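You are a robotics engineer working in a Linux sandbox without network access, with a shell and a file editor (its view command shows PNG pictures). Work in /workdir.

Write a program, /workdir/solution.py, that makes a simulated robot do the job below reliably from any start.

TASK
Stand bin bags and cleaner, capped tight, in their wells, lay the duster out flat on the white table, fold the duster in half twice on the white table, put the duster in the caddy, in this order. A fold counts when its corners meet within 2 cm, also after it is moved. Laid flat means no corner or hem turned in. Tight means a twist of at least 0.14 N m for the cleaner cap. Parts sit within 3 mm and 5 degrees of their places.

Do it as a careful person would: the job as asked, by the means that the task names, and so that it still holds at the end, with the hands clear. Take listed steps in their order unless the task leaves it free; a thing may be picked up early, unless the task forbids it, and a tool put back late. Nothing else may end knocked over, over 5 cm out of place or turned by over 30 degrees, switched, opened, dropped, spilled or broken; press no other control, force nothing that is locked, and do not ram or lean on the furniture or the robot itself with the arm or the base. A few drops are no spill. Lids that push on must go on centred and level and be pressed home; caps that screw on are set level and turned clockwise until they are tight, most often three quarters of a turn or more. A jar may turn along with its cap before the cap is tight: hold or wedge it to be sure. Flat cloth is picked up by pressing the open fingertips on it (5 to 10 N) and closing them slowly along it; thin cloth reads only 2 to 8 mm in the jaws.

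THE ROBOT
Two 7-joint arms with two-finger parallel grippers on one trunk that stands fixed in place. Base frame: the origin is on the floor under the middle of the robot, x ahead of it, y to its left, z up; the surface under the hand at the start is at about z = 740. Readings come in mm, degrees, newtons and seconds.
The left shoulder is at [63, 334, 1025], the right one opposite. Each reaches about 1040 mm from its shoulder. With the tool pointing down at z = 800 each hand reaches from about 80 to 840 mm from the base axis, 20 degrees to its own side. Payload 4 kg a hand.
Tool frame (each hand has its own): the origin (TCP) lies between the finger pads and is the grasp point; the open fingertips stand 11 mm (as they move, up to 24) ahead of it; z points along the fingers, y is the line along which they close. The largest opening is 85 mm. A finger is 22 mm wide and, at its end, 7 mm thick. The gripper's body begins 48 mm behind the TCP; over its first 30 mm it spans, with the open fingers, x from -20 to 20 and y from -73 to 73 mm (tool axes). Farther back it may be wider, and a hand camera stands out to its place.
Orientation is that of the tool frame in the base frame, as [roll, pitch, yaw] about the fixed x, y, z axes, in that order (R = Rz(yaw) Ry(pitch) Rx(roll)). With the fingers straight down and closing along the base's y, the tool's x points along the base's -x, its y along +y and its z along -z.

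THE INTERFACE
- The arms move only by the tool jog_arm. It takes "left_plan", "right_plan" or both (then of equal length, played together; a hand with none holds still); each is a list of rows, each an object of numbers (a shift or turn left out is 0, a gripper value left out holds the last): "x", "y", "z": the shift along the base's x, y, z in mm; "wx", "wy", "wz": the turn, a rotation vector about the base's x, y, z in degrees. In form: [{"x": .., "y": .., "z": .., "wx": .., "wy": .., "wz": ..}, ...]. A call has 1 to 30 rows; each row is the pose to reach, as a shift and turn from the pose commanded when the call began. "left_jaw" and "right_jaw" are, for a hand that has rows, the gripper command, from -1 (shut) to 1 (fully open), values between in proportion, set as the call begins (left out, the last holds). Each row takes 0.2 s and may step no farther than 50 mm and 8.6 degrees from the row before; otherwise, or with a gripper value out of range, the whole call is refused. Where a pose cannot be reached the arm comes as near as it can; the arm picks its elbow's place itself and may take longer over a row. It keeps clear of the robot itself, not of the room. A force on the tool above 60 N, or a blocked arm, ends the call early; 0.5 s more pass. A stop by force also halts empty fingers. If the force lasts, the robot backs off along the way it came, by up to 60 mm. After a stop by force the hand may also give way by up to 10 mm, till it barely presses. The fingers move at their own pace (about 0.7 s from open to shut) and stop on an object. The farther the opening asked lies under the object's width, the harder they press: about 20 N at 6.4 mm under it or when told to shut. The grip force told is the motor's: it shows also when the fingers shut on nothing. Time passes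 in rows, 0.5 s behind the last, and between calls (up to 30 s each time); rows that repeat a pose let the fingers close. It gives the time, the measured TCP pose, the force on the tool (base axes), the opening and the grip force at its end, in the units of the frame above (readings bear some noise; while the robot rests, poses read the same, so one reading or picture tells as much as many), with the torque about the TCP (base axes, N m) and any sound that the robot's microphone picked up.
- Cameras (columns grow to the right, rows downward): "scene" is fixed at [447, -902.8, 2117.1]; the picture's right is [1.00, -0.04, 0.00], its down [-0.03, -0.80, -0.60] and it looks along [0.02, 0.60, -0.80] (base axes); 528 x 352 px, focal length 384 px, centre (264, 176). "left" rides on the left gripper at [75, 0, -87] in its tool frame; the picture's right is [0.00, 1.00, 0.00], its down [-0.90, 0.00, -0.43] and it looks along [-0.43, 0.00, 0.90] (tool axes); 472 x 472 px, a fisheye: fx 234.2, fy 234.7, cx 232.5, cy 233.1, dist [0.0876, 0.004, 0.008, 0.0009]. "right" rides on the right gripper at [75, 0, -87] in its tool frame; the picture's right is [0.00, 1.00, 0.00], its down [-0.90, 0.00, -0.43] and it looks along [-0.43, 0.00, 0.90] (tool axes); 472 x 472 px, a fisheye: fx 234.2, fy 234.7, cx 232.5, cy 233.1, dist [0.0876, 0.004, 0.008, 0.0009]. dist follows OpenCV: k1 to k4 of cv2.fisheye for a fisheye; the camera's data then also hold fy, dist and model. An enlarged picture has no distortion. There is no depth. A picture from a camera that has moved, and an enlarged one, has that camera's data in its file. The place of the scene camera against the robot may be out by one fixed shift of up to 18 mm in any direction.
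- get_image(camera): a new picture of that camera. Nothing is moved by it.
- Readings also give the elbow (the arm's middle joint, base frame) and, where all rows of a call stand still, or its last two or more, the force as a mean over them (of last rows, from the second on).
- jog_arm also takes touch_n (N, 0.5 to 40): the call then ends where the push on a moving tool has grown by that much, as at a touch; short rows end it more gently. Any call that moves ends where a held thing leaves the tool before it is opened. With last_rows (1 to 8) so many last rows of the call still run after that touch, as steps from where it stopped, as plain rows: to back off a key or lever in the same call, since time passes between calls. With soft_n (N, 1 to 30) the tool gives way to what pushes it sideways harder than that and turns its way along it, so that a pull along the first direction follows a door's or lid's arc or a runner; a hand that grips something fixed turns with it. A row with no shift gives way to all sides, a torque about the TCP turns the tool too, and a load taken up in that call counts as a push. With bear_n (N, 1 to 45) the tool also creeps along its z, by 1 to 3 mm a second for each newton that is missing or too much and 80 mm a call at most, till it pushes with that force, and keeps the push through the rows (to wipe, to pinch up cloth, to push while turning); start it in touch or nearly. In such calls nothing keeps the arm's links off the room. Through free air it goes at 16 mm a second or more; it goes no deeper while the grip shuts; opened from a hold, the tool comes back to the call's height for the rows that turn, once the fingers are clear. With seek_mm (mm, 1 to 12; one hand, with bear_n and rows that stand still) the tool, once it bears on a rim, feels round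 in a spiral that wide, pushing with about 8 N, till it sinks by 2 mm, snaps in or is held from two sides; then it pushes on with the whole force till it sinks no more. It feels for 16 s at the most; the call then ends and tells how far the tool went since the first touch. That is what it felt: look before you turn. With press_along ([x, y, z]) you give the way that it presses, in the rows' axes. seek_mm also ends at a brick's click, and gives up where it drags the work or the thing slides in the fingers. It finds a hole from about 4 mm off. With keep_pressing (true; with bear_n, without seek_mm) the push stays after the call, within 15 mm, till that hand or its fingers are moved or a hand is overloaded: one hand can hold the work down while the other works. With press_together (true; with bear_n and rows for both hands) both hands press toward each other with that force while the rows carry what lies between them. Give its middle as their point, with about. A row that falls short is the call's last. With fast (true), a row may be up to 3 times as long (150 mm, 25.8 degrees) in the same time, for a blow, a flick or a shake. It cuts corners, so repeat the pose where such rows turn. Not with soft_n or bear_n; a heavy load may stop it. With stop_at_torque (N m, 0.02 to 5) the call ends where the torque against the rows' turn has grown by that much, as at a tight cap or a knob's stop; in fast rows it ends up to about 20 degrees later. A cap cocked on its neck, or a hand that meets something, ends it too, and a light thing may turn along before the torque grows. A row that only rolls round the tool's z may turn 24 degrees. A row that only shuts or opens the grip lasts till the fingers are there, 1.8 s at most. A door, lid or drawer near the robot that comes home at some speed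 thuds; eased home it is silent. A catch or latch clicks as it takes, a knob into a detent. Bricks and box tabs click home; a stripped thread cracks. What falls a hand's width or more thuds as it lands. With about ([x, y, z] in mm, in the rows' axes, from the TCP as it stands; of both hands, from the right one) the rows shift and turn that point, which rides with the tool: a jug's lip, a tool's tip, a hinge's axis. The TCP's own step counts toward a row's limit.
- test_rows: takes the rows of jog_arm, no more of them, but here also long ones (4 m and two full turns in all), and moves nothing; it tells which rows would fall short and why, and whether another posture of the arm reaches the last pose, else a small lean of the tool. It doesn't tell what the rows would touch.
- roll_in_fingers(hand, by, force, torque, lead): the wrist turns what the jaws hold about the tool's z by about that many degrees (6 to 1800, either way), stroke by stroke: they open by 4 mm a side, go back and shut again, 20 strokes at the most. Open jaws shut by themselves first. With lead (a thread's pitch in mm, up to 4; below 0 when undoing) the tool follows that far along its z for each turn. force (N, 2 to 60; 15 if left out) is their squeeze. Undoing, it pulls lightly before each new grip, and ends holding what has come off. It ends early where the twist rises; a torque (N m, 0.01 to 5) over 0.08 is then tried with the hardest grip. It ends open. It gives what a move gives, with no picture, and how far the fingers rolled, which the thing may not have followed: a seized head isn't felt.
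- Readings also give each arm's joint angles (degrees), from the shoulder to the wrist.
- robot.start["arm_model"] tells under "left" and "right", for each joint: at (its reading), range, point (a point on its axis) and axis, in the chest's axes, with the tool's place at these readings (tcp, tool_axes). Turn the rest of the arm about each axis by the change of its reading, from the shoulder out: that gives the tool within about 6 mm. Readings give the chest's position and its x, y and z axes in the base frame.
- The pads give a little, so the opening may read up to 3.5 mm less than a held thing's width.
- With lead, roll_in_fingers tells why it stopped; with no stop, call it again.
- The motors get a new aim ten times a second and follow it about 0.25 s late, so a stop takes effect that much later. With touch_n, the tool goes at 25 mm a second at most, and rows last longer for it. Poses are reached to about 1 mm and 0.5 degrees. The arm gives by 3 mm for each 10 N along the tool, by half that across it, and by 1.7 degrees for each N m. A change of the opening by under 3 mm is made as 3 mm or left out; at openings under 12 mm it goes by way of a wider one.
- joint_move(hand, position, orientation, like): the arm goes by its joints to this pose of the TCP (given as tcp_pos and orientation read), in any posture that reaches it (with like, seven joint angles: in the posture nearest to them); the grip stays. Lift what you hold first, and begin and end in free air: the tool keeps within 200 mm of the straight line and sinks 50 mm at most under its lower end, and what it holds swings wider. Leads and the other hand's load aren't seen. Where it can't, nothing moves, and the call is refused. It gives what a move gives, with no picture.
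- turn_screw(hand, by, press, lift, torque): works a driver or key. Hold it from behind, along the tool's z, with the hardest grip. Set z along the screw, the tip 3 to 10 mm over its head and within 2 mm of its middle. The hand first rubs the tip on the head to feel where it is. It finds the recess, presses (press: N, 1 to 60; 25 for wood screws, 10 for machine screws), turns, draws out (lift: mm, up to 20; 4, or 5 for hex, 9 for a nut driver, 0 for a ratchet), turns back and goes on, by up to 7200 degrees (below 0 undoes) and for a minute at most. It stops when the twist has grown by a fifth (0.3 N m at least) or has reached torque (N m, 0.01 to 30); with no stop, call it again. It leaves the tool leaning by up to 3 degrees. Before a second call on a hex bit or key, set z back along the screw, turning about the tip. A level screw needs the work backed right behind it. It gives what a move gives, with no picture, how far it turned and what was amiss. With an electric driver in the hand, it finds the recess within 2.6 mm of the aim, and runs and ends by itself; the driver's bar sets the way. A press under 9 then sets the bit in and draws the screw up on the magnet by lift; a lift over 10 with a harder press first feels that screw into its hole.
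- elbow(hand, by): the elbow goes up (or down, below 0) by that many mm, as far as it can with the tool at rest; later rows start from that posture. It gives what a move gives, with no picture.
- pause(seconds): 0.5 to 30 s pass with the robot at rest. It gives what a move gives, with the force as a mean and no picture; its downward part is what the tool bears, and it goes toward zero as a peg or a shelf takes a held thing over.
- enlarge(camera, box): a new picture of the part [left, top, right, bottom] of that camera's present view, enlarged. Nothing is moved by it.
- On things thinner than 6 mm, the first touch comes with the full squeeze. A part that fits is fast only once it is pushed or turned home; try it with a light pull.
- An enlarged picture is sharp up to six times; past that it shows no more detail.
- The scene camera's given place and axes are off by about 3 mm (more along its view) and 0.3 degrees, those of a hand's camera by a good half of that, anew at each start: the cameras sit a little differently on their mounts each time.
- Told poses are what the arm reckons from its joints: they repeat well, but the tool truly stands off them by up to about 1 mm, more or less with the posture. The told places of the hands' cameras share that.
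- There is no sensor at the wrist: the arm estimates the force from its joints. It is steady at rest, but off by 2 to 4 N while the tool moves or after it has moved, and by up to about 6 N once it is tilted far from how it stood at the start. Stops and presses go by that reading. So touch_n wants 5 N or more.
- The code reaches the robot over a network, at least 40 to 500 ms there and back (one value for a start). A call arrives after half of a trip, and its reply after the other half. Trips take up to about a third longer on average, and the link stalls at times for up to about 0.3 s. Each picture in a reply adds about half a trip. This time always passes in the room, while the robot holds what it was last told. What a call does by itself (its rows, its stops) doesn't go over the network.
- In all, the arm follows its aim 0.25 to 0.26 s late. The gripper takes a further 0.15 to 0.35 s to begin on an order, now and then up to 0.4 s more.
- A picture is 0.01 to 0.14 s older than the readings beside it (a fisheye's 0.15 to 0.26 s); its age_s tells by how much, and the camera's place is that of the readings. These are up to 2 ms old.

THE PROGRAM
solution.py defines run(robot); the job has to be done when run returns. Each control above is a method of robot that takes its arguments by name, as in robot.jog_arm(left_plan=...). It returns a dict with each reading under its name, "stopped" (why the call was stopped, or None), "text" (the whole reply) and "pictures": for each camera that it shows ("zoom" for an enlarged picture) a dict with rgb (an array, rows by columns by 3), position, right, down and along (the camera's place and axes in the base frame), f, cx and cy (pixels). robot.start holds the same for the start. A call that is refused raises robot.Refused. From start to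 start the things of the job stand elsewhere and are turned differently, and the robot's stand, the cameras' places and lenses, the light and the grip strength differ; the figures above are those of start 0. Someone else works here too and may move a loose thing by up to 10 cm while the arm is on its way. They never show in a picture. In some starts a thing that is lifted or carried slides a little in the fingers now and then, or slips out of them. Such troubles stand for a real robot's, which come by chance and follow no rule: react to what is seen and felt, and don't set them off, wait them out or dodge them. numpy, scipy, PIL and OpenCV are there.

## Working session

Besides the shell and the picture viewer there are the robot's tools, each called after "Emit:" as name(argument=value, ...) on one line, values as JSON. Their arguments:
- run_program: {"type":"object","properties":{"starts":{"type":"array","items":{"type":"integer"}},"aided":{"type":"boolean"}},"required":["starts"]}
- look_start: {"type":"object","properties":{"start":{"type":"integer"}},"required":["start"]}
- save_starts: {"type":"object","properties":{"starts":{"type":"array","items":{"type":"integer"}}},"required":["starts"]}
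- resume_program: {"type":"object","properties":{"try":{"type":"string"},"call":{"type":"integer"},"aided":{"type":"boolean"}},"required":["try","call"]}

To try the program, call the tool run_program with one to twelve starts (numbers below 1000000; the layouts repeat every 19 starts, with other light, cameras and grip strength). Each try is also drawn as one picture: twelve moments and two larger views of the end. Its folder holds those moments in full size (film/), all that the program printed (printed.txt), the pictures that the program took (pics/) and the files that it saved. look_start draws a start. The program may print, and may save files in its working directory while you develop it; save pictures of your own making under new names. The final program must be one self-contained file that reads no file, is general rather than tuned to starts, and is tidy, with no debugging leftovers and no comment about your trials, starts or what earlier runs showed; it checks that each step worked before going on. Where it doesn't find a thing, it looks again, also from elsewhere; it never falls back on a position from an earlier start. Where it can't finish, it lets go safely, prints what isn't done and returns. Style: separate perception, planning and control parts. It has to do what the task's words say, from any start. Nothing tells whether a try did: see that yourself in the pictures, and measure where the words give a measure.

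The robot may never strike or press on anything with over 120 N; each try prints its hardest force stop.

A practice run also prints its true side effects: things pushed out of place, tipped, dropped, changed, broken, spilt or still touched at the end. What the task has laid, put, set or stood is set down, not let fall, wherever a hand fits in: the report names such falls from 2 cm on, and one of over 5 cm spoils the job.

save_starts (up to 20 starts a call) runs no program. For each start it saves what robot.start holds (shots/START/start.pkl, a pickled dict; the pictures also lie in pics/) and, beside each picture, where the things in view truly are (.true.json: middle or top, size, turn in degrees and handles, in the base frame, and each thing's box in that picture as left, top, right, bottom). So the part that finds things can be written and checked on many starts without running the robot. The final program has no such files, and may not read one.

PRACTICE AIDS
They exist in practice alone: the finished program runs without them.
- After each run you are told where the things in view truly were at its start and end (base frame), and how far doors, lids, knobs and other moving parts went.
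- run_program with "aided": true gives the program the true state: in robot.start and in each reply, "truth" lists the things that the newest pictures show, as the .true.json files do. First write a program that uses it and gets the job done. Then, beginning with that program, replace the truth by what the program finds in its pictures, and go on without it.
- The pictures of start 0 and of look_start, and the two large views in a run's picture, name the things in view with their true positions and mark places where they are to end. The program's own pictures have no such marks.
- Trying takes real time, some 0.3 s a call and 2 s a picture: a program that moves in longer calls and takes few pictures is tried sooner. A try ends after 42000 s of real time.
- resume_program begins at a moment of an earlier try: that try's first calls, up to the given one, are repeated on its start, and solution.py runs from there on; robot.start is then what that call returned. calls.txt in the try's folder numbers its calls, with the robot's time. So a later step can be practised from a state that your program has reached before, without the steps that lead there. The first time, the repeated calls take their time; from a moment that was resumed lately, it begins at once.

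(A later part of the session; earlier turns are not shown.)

```bash
cd /workdir && cat src/i_duster.py
```

```text
# ----------------------------------------------------------------------
# The duster
# ----------------------------------------------------------------------

ROUNDS = 24
ATTEMPTS = 14
MOST_GAP = 20.0
DUSTER_VIEW, PACK_VIEW = 400.0, 300.0


class ClothHands:
    """Looks at the duster, pinches it and lets it go."""

    def __init__(self, rig, scene):
        self.rig, self.scene = rig, scene
        self.centre = None

    def rest(self, *hands):
        for hand in hands:
            pose = self.rig.pose(hand)
            if norm(pose.point - REST[hand].point) > 20:
                self.rig.insist({hand: pose.at(max(pose.point[2], CLEAR_Z))}, opening=FULLY_OPEN)
                self.rig.unwind(hand, REST[hand])

    def look(self, z=TABLE_Z + 4, distance=DUSTER_VIEW, aside=(0, 0), camera=None):
        """A sharp view of the whole duster from above, `aside` of its middle, by the nearer hand if none is named."""
        rig, table = self.rig, self.scene.table
        spots = [table.low + spot for spot in vec((200, 650), (250, 950), (250, 300), (400, 650))]
        for _ in range(9):
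            hand = camera or ("left" if self.centre[1] > table.low[1] + 760 else "right")
            self.rest(other(hand))
            rig.insist({hand: rig.pose(hand).at(max(rig.point(hand)[2], CLEAR_Z))}, opening=FULLY_OPEN)
            rig.unwind(hand, overhead_pose(hand, at_height(self.centre + aside, z), distance))
            rig.stay([hand], 1)
            outline = ClothView([rig.picture(hand)], (table.low + table.high) / 2, TABLE_SIZE / 2 + 30, z, 2).outline()
            if len(outline) < 100:
                if not spots:
                    break
                self.centre = spots.pop(0)
                continue
            low, high = outline.min(0) - 15, outline.max(0) + 15
            seen_from, self.centre = self.centre, (low + high) / 2
            if norm(self.centre - seen_from) < 80:
                counts = np.ceil((high - low) / 200).astype(int)
                half = (high - low) / counts / 2
                tiles = [rig.close_up(hand, at_height(low + half * (2 * vec(*tile) + 1), z), half + 6)
                         for tile in np.ndindex(*counts)]
                return ClothView(tiles, self.centre, (high - low) / 2, z, 0.7)
        raise Lost("the duster was not found on the table")

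    def hover(self, pinches):
        rig = self.rig
        opening = max(pinch.stack.opening for pinch in pinches.values())
        self.rest(*(hand for hand in HANDS if hand not in pinches))
        ways = {hand: [pinch.start.at(CLEAR_Z), pinch.start.shifted(z=55)] for hand, pinch in pinches.items()}
        if not rig.move(ways, opening=opening, hold=1):
            raise Trouble("the hands did not get over the duster")

    def pinch(self, pinches, force=7):
        """Press the open fingertips on the duster and close them along it, the inner ones staying put."""
        rig = self.rig
        stack = next(iter(pinches.values())).stack
        rig.move({hand: pinch.start for hand, pinch in pinches.items()}, step=20)
        rig.bear(pinches, force)
        for share in (0.66, 0.33, 0):
            width = stack.ridge + (stack.opening - stack.ridge) * share
            self._slide(pinches, width, width if share else 0, force)
        rig.move({hand: rig.pose(hand).shifted(*pinch.inward * 4, 12) for hand, pinch in pinches.items()}, step=12)
        self.check_hold(pinches)

    def _slide(self, pinches, width, opening, force, shares=(0.15, 0.6, 1)):
        goals = {}
        for hand, pinch in pinches.items():
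            now, was = self.rig.pose(hand), self.rig.opening(hand)
            rise = was / 2 * math.sin(math.radians(now.lean @ pinch.inward))
            inner_tip_z = now.backed(-tips_ahead(was)).point[2] + rise
            goals[hand] = [now.toward(pinch.pose(width, inner_tip_z), share) for share in shares]
        self.rig.move(goals, opening=opening, bear_n=force, press_along=[0, 0, -1])

    def check_hold(self, hands):
        if min(self.rig.opening(hand) for hand in hands) < 1.8:
            raise Trouble("the duster is not between the fingers")

    def carry(self, ways, step):
        arrived = self.rig.move(ways, step=step, hold=1)
        self.check_hold(ways)
        if not arrived:
            raise Trouble("the duster could not be carried all the way")

    def release(self, outward, stack, opening, force=5):
        """Pin the duster under one finger of each hand while the other one opens `outward`."""
        rig = self.rig
        rig.bear(outward, force)
        pins = {}
        for hand, way in outward.items():
            pose = rig.pose(hand)
            tips = pose.backed(-tips_ahead(0)).point[:2]
            pins[hand] = Pinch(hand, tips - way * rig.opening(hand) / 2, -way, pose.yaw, stack,
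                               tilt=pose.lean @ left_of(-way))
        for width in np.linspace(stack.ridge, opening, 4)[1:]:
            self._slide(pins, width, width, force, shares=(0, 0.5, 1))
        rig.move({hand: rig.pose(hand).shifted(z=15) for hand in outward}, step=8)
        rig.insist({hand: rig.pose(hand).shifted(z=60) for hand in outward}, step=20)

    def slip_out(self, opening, way):
        """Open the left hand a little and draw it level out from under what it held."""
        rig = self.rig
        rig.move({"left": rig.pose("left").shifted(z=7)}, opening=opening, hold=2)
        rig.insist({"left": rig.pose("left").shifted(*way, 7)}, step=9)
        rig.insist({"left": rig.pose("left").shifted(*way * 0.4, 90)})

    def stroke(self, strokes, layers, opening, yaws, turn=0.0, step=14):
        """Press the fingertips on the duster and slide them along, given as {hand: (place, shift)}."""
        rig = self.rig

        def over(hand, share, z):
            place, shift = strokes[hand]
            return tips_pose(hand, at_height(place + shift * share, z), yaws[hand] + turn * share, opening=opening)

        self.rest(*(hand for hand in HANDS if hand not in strokes))
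        rig.insist({hand: [rig.pose(hand).at(CLEAR_Z), over(hand, 0, CLEAR_Z), over(hand, 0, TABLE_Z + 55)]
                    for hand in strokes}, opening=opening)
        rig.move({hand: over(hand, 0, TABLE_Z + 3 + 4 * layers) for hand in strokes}, step=10)
        rig.bear(strokes, 5.5)
        heights = {hand: rig.pose(hand).backed(-tips_ahead(opening)).point[2] for hand in strokes}
        rig.move({hand: [over(hand, share, z) for share in (0.03, 0.25, 0.5, 0.75, 0.97, 1)]
                  for hand, z in heights.items()}, step=step, bear_n=5.5, press_along=[0, 0, -1])
        rig.insist({hand: [rig.pose(hand).shifted(z=rise) for rise in (15, 100)] for hand in strokes}, step=[8, 40])

    def clamp(self, grip, opening, thickness, overreach=0):
        """Bring the left hand level round an overhanging edge and shut it; tell whether it holds all layers."""
        rig, inward = self.rig, unit(grip.lean)
        around = grip.shifted(*inward * overreach, -6)
        before = around.shifted(*inward * -62)
        self.rest("right")
        rig.move({"left": [replace(before.shifted(z=130), lean=grip.lean * 0.6), before.shifted(z=60), before]},
                 opening=opening, hold=1)
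        if rig.move({"left": around}, step=12, hold=1, touch_n=10):
            rig.move({"left": around.toward(grip, 0.8)}, opening=0.55 * opening, hold=2)
            rig.move({"left": grip}, opening=0, hold=3)
            if thickness[0] < rig.opening("left") < thickness[1]:
                return True
            rig.stay(["left"], 2, opening=0.55 * opening)
        rig.insist({"left": before})
        return False

    def let_go(self):
        """Set down whatever the hands still hold of the duster, and take them away."""
        rig = self.rig
        for hand in HANDS:
            pose = rig.pose(hand)
            if 1 < rig.opening(hand) < 25 and pose.point[2] > TABLE_Z + 60:
                over_caddy = self.scene.caddy.gap(pose.point) < 40
                rig.move({hand: pose.at(TABLE_Z + (85 if over_caddy else 50))}, step=25)
        for hand in HANDS:
            if rig.opening(hand) < 25:
                rig.stay([hand], 2, opening=50)
        self.rest(*HANDS)


class Folding:
    """Lays the duster out flat, folds it twice and puts it in the caddy's tray."""

    def __init__(self, rig, scene):
        self.rig, self.scene = rig, scene
        self.hands = ClothHands(rig, scene)
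        self.chance = np.random.default_rng(0)

    def fold_and_stow(self):
        """Do all of it, and begin anew with laying out as long as a step fails or the corners do not meet.

        Early attempts must keep a margin for what the pictures cannot show; the last one is stowed in any case.
        """
        self.hands.centre = flat_middle(self.scene.table, self.scene.caddy) + vec(60, 280)
        for left in reversed(range(ATTEMPTS)):
            limit = MOST_GAP - min(left / 2, 4)
            try:
                corners = self.lay_flat()
                self.match_cameras(corners)
                strip = self.fold_first(self.smooth(corners))
                if left:
                    self.check_gap(strip.gap_of_pairs(), limit - 3, "after the first fold")
                pack = self.fold_second(strip)
                if left:
                    self.check_gap(pack.gap_of_four(*FAR_RIGHT), MOST_GAP - 1, "after the second fold")
                self.check_gap(self.put_in_tray(pack).gap_of_four(*NEAR_LEFT), limit, "in the caddy")
                return
            except Trouble as trouble:
                if not left or isinstance(trouble, Lost):
                    raise
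                print(f"Trouble: {trouble}.")
                self.hands.let_go()

    @staticmethod
    def check_gap(gap, limit, when):
        if gap > limit:
            raise Trouble(f"the duster's corners lie about {gap:.0f} mm apart {when}")
        print(f"The duster's corners meet within about {gap:.0f} mm {when}.")

    # Laying out

    def lay_flat(self):
        """Shake the duster out till it lies flat where it can be folded; return its corners."""
        table, caddy = self.scene.table, self.scene.caddy
        middle = flat_middle(table, caddy)
        area = stalls = 0
        for _ in range(ROUNDS):
            view = self.hands.look()
            corners = view.flat_corners()
            if corners is not None and self._foldable(corners, middle):
                return corners
            stalls = stalls + 1 if abs(view.area - area) < 0.02 * DUSTER_SIDE ** 2 else 0
            area, least_turn = view.area, (0, 0, 45, 0, 45, 180)[stalls % 6]
            try:
                if spread := plan_spread(view.hem_runs(), table, caddy, self.chance, least_turn):
                    self._spread(spread, middle)
                elif trail := plan_trail(view, table, caddy, self.chance):
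                    self._trail(*trail, middle)
                elif pinch := tray_pinch(view, caddy):
                    self._fetch(pinch, middle)
                else:
                    raise Trouble("no edge of the duster is within reach")
            except Trouble as trouble:
                print(f"Trouble: {trouble}.")
                self.hands.let_go()
        raise Trouble("the duster did not come to lie flat")

    def _foldable(self, corners, middle):
        return (norm(corners.mean(0) - middle) < 40 and abs(heading(corners[1] - corners[0])) < 12
                and self.scene.caddy.gap(corners).min() > 25 and self.scene.table.holds(corners, 4).all())

    def _spread(self, spread, middle):
        hands = self.hands
        hands.hover(spread.pinches)
        hands.pinch(spread.pinches)
        hands.carry(spread.ways(middle), step=[30] + [40] * 5 + [25] * 4)
        hands.centre = middle
        hands.release({hand: vec(-spread.side, 0) for hand in HANDS}, SINGLE, 60)

    def _trail(self, pinch, turn, middle):
        hands = self.hands
        hands.hover({"left": pinch})
        hands.pinch({"left": pinch})
        hands.carry({"left": trail_way(pinch, turn, middle)}, step=[30, 45, 45, 30, 25])
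        hands.centre = middle + vec(-20, 70)
        hands.release({"left": -direction(heading(pinch.inward) + turn)}, SINGLE, 60)

    def _fetch(self, pinch, middle):
        hands = self.hands
        hands.hover({"right": pinch})
        hands.pinch({"right": pinch})
        hands.carry({"right": fetch_way(pinch, middle)}, step=25)
        hands.centre = middle
        hands.let_go()

    def match_cameras(self, corners):
        """Once: make the left camera see the flat duster as the right one does, then measure the table with it."""
        rig, scene = self.rig, self.scene
        if rig.camera_error["left"].any():
            return
        seen = self.hands.look(camera="left").flat_corners(least_area=0.9)
        if seen is not None:
            scale = norm(seen - seen.mean(0)) / norm(corners - corners.mean(0))
            rig.correct_camera("left", DUSTER_VIEW, scale, (seen - corners).mean(0))
            scene.measure_left_edge(strip_edge(scene.table, scene.caddy)[0] - 40)

    def smooth(self, corners):
        """Pull the flat duster taut from corner to corner; return where its corners then are."""
        for strokes in smoothing_strokes(corners):
            yaws = {hand: yaw_closing_along(hand, place, left_of(shift)) for hand, (place, shift) in strokes.items()}
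            self.hands.stroke(strokes, 1, 20, yaws, step=3)
        corners = self.hands.look().flat_corners(least_area=0.93)
        if corners is None:
            raise Trouble("the duster does not lie flat after smoothing")
        return corners

    # Folding

    def fold_first(self, corners):
        """Lift the duster by its middle line and lay it down double; return the strip that this makes."""
        hands, pinches = self.hands, ridge_pinches(corners)
        edge = strip_edge(self.scene.table, self.scene.caddy)
        hands.hover(pinches)
        hands.pinch(pinches)
        hands.carry(ridge_ways(pinches, edge), step=[25, 25] + [18] * 6)
        hands.centre = edge - vec(DUSTER_SIDE / 4, 0)
        hands.release({hand: vec(-1, 0) for hand in HANDS}, RIDGE, 50)
        return self.inspect(2)

    def fold_second(self, strip):
        """Take the strip's left end at the table's edge and turn it over onto the right one."""
        hands, length = self.hands, strip.length
        for inset in (52, 64, 42):
            strip = self._draw_to_left_edge(strip, length)
            grip, *arch = flip_way(strip, length, self.scene.table, inset)
            if hands.clamp(grip, 70, (4.5, 12), overreach=16):
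                break
            strip = self.inspect(2)
        else:
            raise Trouble("the left hand did not close on the duster's overhanging end")
        hands.carry({"left": arch}, step=25)
        hands.centre = strip.middle - strip.left * DUSTER_SIDE / 4
        hands.slip_out(26, unit(arch[-1].lean) * -47)
        return self.inspect(4, corner=FAR_RIGHT)

    def _draw_to_left_edge(self, strip, length):
        """Slide the strip till its left end overhangs; that end may droop, so the right one is watched."""
        hands = self.hands
        for _ in range(4):
            shift = vec(0, self.scene.table.high[1] + END_OVERHANG - length - strip.corner(1, -1)[1])
            if abs(shift[1]) < 5:
                return strip
            place = strip.middle + strip.left * (88 if shift[1] > 0 else -60)
            hands.stroke({"left": (place, shift)}, 2, 70, {"left": 270.0})
            hands.centre = strip.middle + shift
            strip = self.inspect(2)
        raise Trouble("the duster did not slide to the table's left edge")

    def inspect(self, layers, floor_z=TABLE_Z, corner=(0, 0)):
        """Look at the duster from above its middle or a corner, and check the shape that so many layers give it."""
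        distance = DUSTER_VIEW if layers == 2 else PACK_VIEW
        folded = Folded(self.hands.look(floor_z + 4 * layers, distance, corner * vec(55, 72)))
        if np.abs(folded.size - 8 - DUSTER_SIDE * vec(0.5, 2 / layers)).max() > 24:
            raise Trouble(f"the duster does not lie in {layers} even layers")
        return folded

    # Into the tray

    def put_in_tray(self, pack):
        """Take the pack by its four corners at the table's edge and lay it in the tray."""
        hands, scene = self.hands, self.scene
        pack = self._turn_round(pack)
        scene.locate_caddy()
        for inset in (36, 44, 30):
            pack = self._slide_to_near_edge(pack)
            place = vec(scene.table.low[0] - 17, pack.corner(-1, 1)[1] - inset)
            if hands.clamp(clamp_pose(at_height(place, TABLE_Z + 9), 68), 76, (7.3, 20)):
                break
            pack = self.inspect(4)
        else:
            raise Trouble("the left hand did not close on the folded duster's corners")
        hands.carry({"left": tray_way(place, scene.caddy)}, step=[20] * 4 + [35, 20] + [15] * 5)
        hands.centre = scene.caddy.tray
        hands.slip_out(36, unit(self.rig.pose("left").lean) * -52)
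        return self.inspect(4, CADDY_FLOOR_Z, NEAR_LEFT)

    def _turn_round(self, pack):
        """Turn the pack half round on the table, so that its open corner comes to the near left."""
        goal = overhang_place(self.scene.table) + vec(0, -DUSTER_SIDE / 4)
        goal[0] = max(self.scene.table.low[0] + 125, 400)
        self.hands.stroke({"left": (pack.middle, goal - pack.middle)}, 4, 70, {"left": 270.0}, turn=-180 - pack.skew)
        self.hands.centre = goal
        return self.inspect(4)

    def _slide_to_near_edge(self, pack):
        hands = self.hands
        goal = overhang_place(self.scene.table) + pack.size * vec(0.5, -0.5)
        depth = pack.size[0]
        for _ in range(4):
            shift = goal - pack.middle - vec(pack.size[0] - depth, 0) / 2
            if abs(shift[0]) < 7 and abs(shift[1]) < 20 and abs(pack.skew) < 6:
                return pack
            hands.stroke({"left": (pack.middle, shift)}, 4, 60, {"left": 180.0}, turn=-pack.skew)
            hands.centre = goal
            pack = self.inspect(4)
        raise Trouble("the folded duster did not slide to the table's near edge")
```

```bash
cd /workdir && cat dev/job.py | head -150; ls runs | grep -E '^09[5-9]' | tr '\n' ' '
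```

```text
rig=Rig(spy)
ids=[0,1,2,3]
def set_ids():
    global ids
    o=order(truth()); ids=[o[1],o[2],o[3],o[0]]
def layers():
    C=truth()[ids]; return ' '.join(f'({c[0]-C[0,0]:.0f},{c[1]-C[0,1]:.0f},z{c[2]-740:.0f})' for c in C)+f' spread {spread(C)} top {spy.thing("duster")["top_z"]-740:.0f} c1 {C[0,:2].round()}'
def pairs():
    C=truth()[ids]; f=lambda a,b:f'({a[0]-b[0]:.0f},{a[1]-b[1]:.0f},z{a[2]-740:.0f})'
    return 'left '+f(C[2],C[3])+' right '+f(C[1],C[0])+f' c4 {C[3,:2].round()} c1 {C[0,:2].round()}'
def looked(a,v):
    save('look',v); return f'area {v.area/DUSTER_SIDE**2:.2f} runs {[round(run_length(r)) for r in v.hem_runs()]} corners {len(v.corners)}'
trace(ClothHands,'look',looked)
trace(ClothHands,'pinch',lambda a,r:{h:(p.pin.round().tolist(),round(heading(p.inward)),round(p.yaw),p.stack.layers,rig.opening(h)) for h,p in a[0].items()})
trace(ClothHands,'carry'); trace(ClothHands,'release')
trace(Folding,'_spread',lambda a,r:f'span {a[0].span:.0f} side {a[0].side} turn {a[0].turn:.0f}'); trace(Folding,'_trail')
trace(ClothHands,'clamp',lambda a,r:(rig.opening('left') if r else 0,pairs() if a[1]<74 else layers()))
trace(Folding,'inspect',lambda a,r:fmt(r)+' || '+(pairs() if a[0]==2 else layers()))
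trace(Folding,'smooth',lambda a,r:shear())
def snap(name,cam='scene',box=None):
    p=spy.enlarge(camera=cam,box=box)['pictures']['zoom'] if box else spy.get_image(camera=cam)['pictures'][cam]
    spy.show(name,np.ascontiguousarray(p['rgb'][...,::-1]))
def scene_zoom(name,point,half=45):
    c=Camera(spy.get_image(camera='scene')['pictures']['scene']); u,v=c.project(point)
    snap(name,'scene',[int(u-half),int(v-half),int(u+half),int(v+half)])
def variant(options):
    import fcntl
    with open('/workdir/tmp/counter','r+') as f:
        fcntl.flock(f,fcntl.LOCK_EX); n=int(f.read() or 0); f.seek(0); f.write(str(n+1)); f.truncate()
    o=options[n%len(options)]; spy.say('VARIANT',o); return o
def rigid():
    for h in HANDS: rig.unwind(h,REST[h])
    sc.locate_table(); sc.locate_caddy(); sc.calibrate_camera(); sc.survey([ROLL,BOTTLE,CAP])
    st=Stowing(rig,sc); st.persist(st.stand_in_well,ROLL,SMALL_WELL); st.persist(st.cap_cleaner); st.persist(st.stand_in_well,CAPPED,LARGE_WELL)
    spy.say('RIGID',sc.table,sc.caddy,rig.camera_error)
def fmt(f): return f'FL {f.corner(1,1).round()} FR {f.corner(1,-1).round()} skew {f.skew:.1f} size {f.size.round()} area {f.view.area/DUSTER_SIDE**2:.3f}'
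sc=Scene(rig)
def start1(centre):
    global fo,hands,ids
    sc.table=Table(vec(250,-662),vec(830,538)); sc.caddy=Caddy(vec(521,-371),vec(0,1),1.)
    fo=Folding(rig,sc); hands=fo.hands; hands.centre=vec(*centre); rig.stay(['left'],1); ids=[1,2,3,0]
def true_flat():
    C=truth()[:,:2]; m=C.mean(0); return np.array([min(C,key=lambda c:abs(wrap(heading(c-m)-a))) for a in (-135,-45,45,135)])
def profile(name,target,half=95):
    hands.rest('left'); t=at_height(target,TABLE_Z+18)
    eye=t+vec(-150,0,105); pose=Pose(eye,90,vec(0,25)); pose=replace(pose,point=eye-pose.axes@CAMERA_ON_TOOL)
    pose=Pose(eye,180,vec(-5,20)); pose=replace(pose,point=eye-pose.axes@CAMERA_ON_TOOL)
    pose=Pose(eye+vec(0,0,25),360,vec(0,10)); pose=replace(pose,point=pose.point-pose.axes@CAMERA_ON_TOOL)
    rig.travel('right',pose,900,opening=85,hold=2); c=rig.close_up('right',t,(60,half))
    v,u=np.mgrid[-55:30:0.25,-half:half:0.25]; P=t+u[...,None]*vec(0,-1,0)+v[...,None]*vec(0,0,-1); px=c.project(P).astype(np.float32)
    im=cv2.remap(np.clip(c.rgb*1.8,0,255).astype(np.uint8)[...,::-1],px[...,0],px[...,1],cv2.INTER_CUBIC); spy.show(name,im); hands.rest('right')
def shear():
    c=true_flat(); d=unit(c[2]+c[3]-c[0]-c[1]); return f'pred a {(c[3]-c[2])@d:.0f} b {(c[0]-c[1])@d:.0f} diag {norm(c[2]-c[0]):.0f} {norm(c[3]-c[1]):.0f} sides {[round(norm(c[i]-c[i-1])) for i in range(4)]} top {spy.thing("duster")["top_z"]-740:.0f}'
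def flat_done(a,r):
    set_ids(); return 'FLAT '+shear()
trace(Folding,'lay_flat',flat_done)
def full(tries=1):
    global fo,hands
    rigid(); fo=Folding(rig,sc); hands=fo.hands; fo.fold_and_stow(tries); spy.say('END',layers())
def resume(run,centre):
    """take table, caddy and corner ids from an earlier log"""
    global fo,hands,ids
    log=open(f'/workdir/runs/{run}/log.txt').read()
    n=[float(a) for a in re.findall(r'-?\d+\.\d*(?:e-?\d+)?',re.search(r'RIGID(.*)',log).group(1))]
    sc.table=Table(vec(*n[:2]),vec(*n[2:4])); sc.caddy=Caddy(vec(*n[4:6]),vec(*n[6:8]),1.); rig.camera_error['right']=vec(*n[-3:])
    sc.standing={ROLL:at_height(sc.caddy.place(*WELL_PLACES[SMALL_WELL]),864),CAPPED:at_height(sc.caddy.place(*WELL_PLACES[LARGE_WELL]),891)}
    if 'FLAT' in log:
        o=order(np.array(json.loads(re.findall(r'# (\[\[.*?\]\])',log[:log.rindex('FLAT')])[-1]),float)); ids=[o[1],o[2],o[3],o[0]]
    fo=Folding(rig,sc); hands=fo.hands; hands.centre=vec(*centre) if centre is not None else sc.caddy.tray; rig.stay(['left'],1)
def can(hand,pose):
    r=spy._r.test_rows(**{hand+'_plan':[rig._row(rig.pose(hand),pose)]}); return r['text'].replace('\n',' ')[:150]
trace(Folding,'_fetch')
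def whole(n=None):
    lay=Folding.lay_flat; count=[0]
    def limited(self):
        count[0]+=1
        if n and count[0]>n: raise Lost('enough')
        return lay(self)
    Folding.lay_flat=limited
    S.Rig=lambda r:rig; S.Scene=lambda r:sc; f=Folding.fold_and_stow
    def g(self): spy.say('RIGID',sc.table,sc.caddy,rig.camera_error); f(self)
    Folding.fold_and_stow=g
    S.run(spy); spy.say('END',layers())
trace(Folding,'match_cameras',lambda a,r:rig.camera_error)
def rigid_only():
    rims=S.find_rims; low=[]
    def spied(c,thing,near,reach):
        r=rims(c,thing,near,reach)
        if r[1]<0.85: spy.say('RIMS',thing.name,near.round(),(r[0]-near).round(1),round(r[1],2))
        return r
    S.find_rims=spied
    def only(self):
        spy.say('RIGID',sc.table,sc.caddy,rig.camera_error); self.hands.centre=flat_middle(sc.table,sc.caddy)+vec(60,280); self.hands.look()
    Folding.fold_and_stow=only; S.Rig=lambda r:rig; S.Scene=lambda r:sc; S.run(spy)
trace(Scene,'measure_left_edge',lambda a,r:sc.table)
def cycles(n):
    """n times all the way into the tray, whatever the gaps"""
    def check(gap,limit,when):
        if when=='in the caddy': raise Trouble(f"the duster's corners lie about {gap:.0f} mm apart {when}")
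        spy.say(f"The duster's corners meet within about {gap:.0f} mm {when}.")
    Folding.check_gap=staticmethod(check); whole(n)
def drops(which,lo=0.1,hi=1.0,tilt=(0,16),seed=0,skip=0):
    """rigid part with one thing let fall somewhere on its first carry"""
    rng=np.random.default_rng(spy.no+seed); target=which[spy.no%len(which)]; left=[1+skip]
    go=Scene.go
    def t(self,pose,opening=None):
        if left[0]>1 and sc.load and sc.load.thing is target: left[0]-=1
        elif left[0] and sc.load and sc.load.thing is target:
            left[0]-=1; now=rig.pose('right'); way=low_way(now,pose,sc.load,sc.standing,sc.caddy); s=rng.uniform(lo,hi); way=way[:max(1,round(s*len(way)))]; mid=way[-1]
            d=direction(heading(pose.point-now.point)+rng.uniform(-70,70)); a=rng.uniform(*tilt)
            rig.move({'right':way+[replace(mid,lean=mid.lean-d*a)]},step=30)
            rig.stay(['right'],2,opening=85); rig.move({'right':rig.pose('right').shifted(z=30)}); rig.stay(['right'],3,opening=0)
            spy.say('DROP',target.name,round(s,2),'tilt',round(a),'at',mid.point.round(),'gap',sc.caddy.gap(mid.point).round())
            scene_zoom('drop',at_height(mid.point,760),40)
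            return self.check_load()
        return go(self,pose,opening)
    Scene.go=t
    rims=S.find_rims
    def spied(c,thing,near,reach):
        r=rims(c,thing,near,reach)
        if r[1]<0.8: spy.say('RIMS',thing.name,near.round(),(r[0]-near).round(1),round(r[1],2))
        return r
    S.find_rims=spied
    trace(Scene,'sees_lying',lambda a,r:(a[0].name,a[1].round(),r,sc.lying.get(a[0])))
    def only(self): spy.say('RIGID',sc.table,sc.caddy,rig.camera_error)
    Folding.fold_and_stow=only; S.Rig=lambda r:rig; S.Scene=lambda r:sc; S.run(spy)
def d3():
    C=truth()[ids]; return f' 3D {max(norm(a-b) for a in C for b in C):.0f} dz {np.ptp(C[:,2]):.0f}'
def pat(hands,place,floor,force,opening,yaw,name):
    over=lambda z:tips_pose('right',at_height(place,z),yaw,opening=opening)
    hands.rest('left')
    rig.insist({'right':[rig.pose('right').at(max(rig.point('right')[2],880)),over(860),over(floor+55)]},opening=opening)
    rig.move({'right':over(floor+19)},step=8); rig.bear(['right'],force)
    rig.insist({'right':[rig.pose('right').shifted(z=r) for r in (25,120)]},step=[8,40],hold=2)
    spy.get_image(camera='right'); spy.say('PAT',name,layers()+d3())
def pats(n):
    insp=Folding.inspect
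    def g(self,layers_,floor_z=TABLE_Z,corner=(0,0)):
        f=insp(self,layers_,floor_z,corner)
        if corner==(0,0): return f
        spy.say('PAT','--before tray' if floor_z>TABLE_Z else '--before table',layers()+d3())
        far,left=corner; c=f.corner(far,left); a=-f.ahead*far; b=-f.left*left
        P={'corner8':(c+20*a+22*b,8,0,270),'corner25':(c+20*a+22*b,25,0,270),'inner':(c+45*a+45*b,10,0,270),'middle':(c+75*a+75*b,15,70,270),
           'hemA':(c+80*a+22*b,10,0,270),'hemB':(c+20*a+80*b,10,0,270),'thick':(c+115*a+115*b,15,0,270),'foldA':(c+130*a+25*b,15,0,270),'foldB':(c+22*a+120*b,15,0,270)}
        seq=[['corner8','corner25','middle'],['inner','hemA','hemB','corner8'],['middle','thick','corner8'],['foldA','foldB','corner8']][spy.no%4]
        for k in seq: pat(self.hands,P[k][0],floor_z,*P[k][1:],k)
        return insp(self,layers_,floor_z,corner)
    Folding.inspect=g; cycles(n)
095_start1319 095_start1320 095_start1321 095_start1322 095_start1323 095_start1324 095_start1325 095_start1326 095_start1327 095_start1328 095_start1329 095_start1331 096_start1322 096_start1325 096_start1340 096_start1341 096_start1342 096_start1343 096_start1346 096_start1347 096_start1348 096_start1349 096_start1350 096_start1351 097_start200 097_start201 097_start202 097_start203 097_start204 097_start205 097_start206 097_start207 097_start208 097_start209 097_start210 097_start211 098_start201 099_start1400 099_start1401 099_start1402 099_start1403 099_start1404 099_start1405 099_start1406 099_start1407 099_start1408 099_start1409 099_start1410 099_start205 
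```

```bash
cd /workdir && grep -h "PAT --before" runs/099_*/log.txt | cut -c1-200
```

```text
[648 t=1165 r=1930] PAT --before table (0,0,z3) (4,-11,z7) (4,-9,z18) (1,-8,z24) spread 12 top 33 c1 [565. 273.] 3D 22 dz 21
[720 t=1304 r=2188] PAT --before tray (0,0,z7) (1,11,z10) (-8,8,z25) (-10,-1,z29) spread 16 top 44 c1 [ 516. -265.] 3D 25 dz 22
[486 t=954 r=1346] PAT --before table (0,0,z3) (-5,-13,z5) (-6,-25,z21) (-14,-24,z28) spread 28 top 36 c1 [571. 330.] 3D 37 dz 25
[562 t=1105 r=1660] PAT --before tray (0,0,z7) (9,13,z8) (12,19,z20) (14,12,z29) spread 22 top 44 c1 [ 546. -221.] 3D 29 dz 22
[490 t=839 r=1434] PAT --before table (0,0,z3) (5,-5,z8) (1,-17,z19) (4,-4,z25) spread 17 top 34 c1 [582. 374.] 3D 23 dz 22
[562 t=965 r=1690] PAT --before tray (0,0,z7) (-3,7,z12) (4,11,z22) (-2,-6,z26) spread 18 top 43 c1 [ 608. -166.] 3D 20 dz 19
[596 t=1174 r=1857] PAT --before table (0,0,z3) (-2,-9,z7) (2,-14,z15) (-1,-12,z20) spread 14 top 34 c1 [585. 324.] 3D 21 dz 17
[666 t=1320 r=2127] PAT --before tray (0,0,z7) (5,12,z10) (0,11,z20) (-4,2,z26) spread 13 top 43 c1 [ 608. -217.] 3D 21 dz 19
[444 t=882 r=1444] PAT --before table (0,0,z3) (7,-6,z8) (1,-13,z15) (9,5,z25) spread 20 top 33 c1 [565. 373.] 3D 24 dz 22
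[519 t=1046 r=1762] PAT --before tray (0,0,z8) (-4,8,z16) (-6,13,z34) (-14,-4,z43) spread 19 top 48 c1 [ 471. -173.] 3D 38 dz 35
[478 t=944 r=1424] PAT --before table (0,0,z4) (3,-8,z12) (2,-3,z23) (-1,-2,z34) spread 9 top 34 c1 [562. 419.] 3D 30 dz 30
[550 t=1095 r=1750] PAT --before tray (0,0,z7) (3,14,z19) (8,6,z26) (10,1,z33) spread 15 top 43 c1 [ 550. -113.] 3D 28 dz 26
[387 t=670 r=1017] PAT --before table (0,0,z3) (2,-11,z7) (0,-4,z13) (1,-3,z19) spread 11 top 34 c1 [564. 274.] 3D 16 dz 16
[459 t=806 r=1285] PAT --before tray (0,0,z7) (-2,15,z10) (-9,1,z18) (-13,-6,z22) spread 24 top 43 c1 [ 468. -266.] 3D 27 dz 15
[537 t=901 r=1459] PAT --before table (0,0,z4) (-5,-7,z10) (-2,-12,z18) (4,3,z22) spread 16 top 39 c1 [568. 377.] 3D 19 dz 18
[611 t=1043 r=1722] PAT --before tray (0,0,z10) (5,6,z23) (1,9,z32) (-8,-8,z31) spread 19 top 46 c1 [ 466. -160.] 3D 24 dz 22
[386 t=759 r=1113] PAT --before table (0,0,z3) (-6,-6,z9) (-7,-17,z20) (-3,-16,z25) spread 18 top 40 c1 [565. 374.] 3D 27 dz 22
[463 t=923 r=1385] PAT --before tray (0,0,z7) (4,6,z12) (5,13,z20) (-3,2,z25) spread 14 top 44 c1 [ 407. -167.] 3D 19 dz 18
[441 t=739 r=1127] PAT --before table (0,0,z3) (6,-3,z7) (4,-16,z14) (-4,0,z43) spread 18 top 43 c1 [582. 374.] 3D 40 dz 40
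[514 t=872 r=1372] PAT --before tray (0,0,z18) (-6,6,z23) (4,21,z37) (9,6,z54) spread 21 top 54 c1 [ 606. -179.] 3D 38 dz 36
[331 t=578 r=784] PAT --before table (0,0,z3) (2,-10,z7) (4,-10,z16) (2,-10,z23) spread 11 top 33 c1 [581. 370.] 3D 22 dz 20
[408 t=707 r=1076] PAT --before tray (0,0,z7) (0,13,z10) (-5,9,z18) (-5,5,z24) spread 13 top 42 c1 [ 611. -166.] 3D 18 dz 17
```

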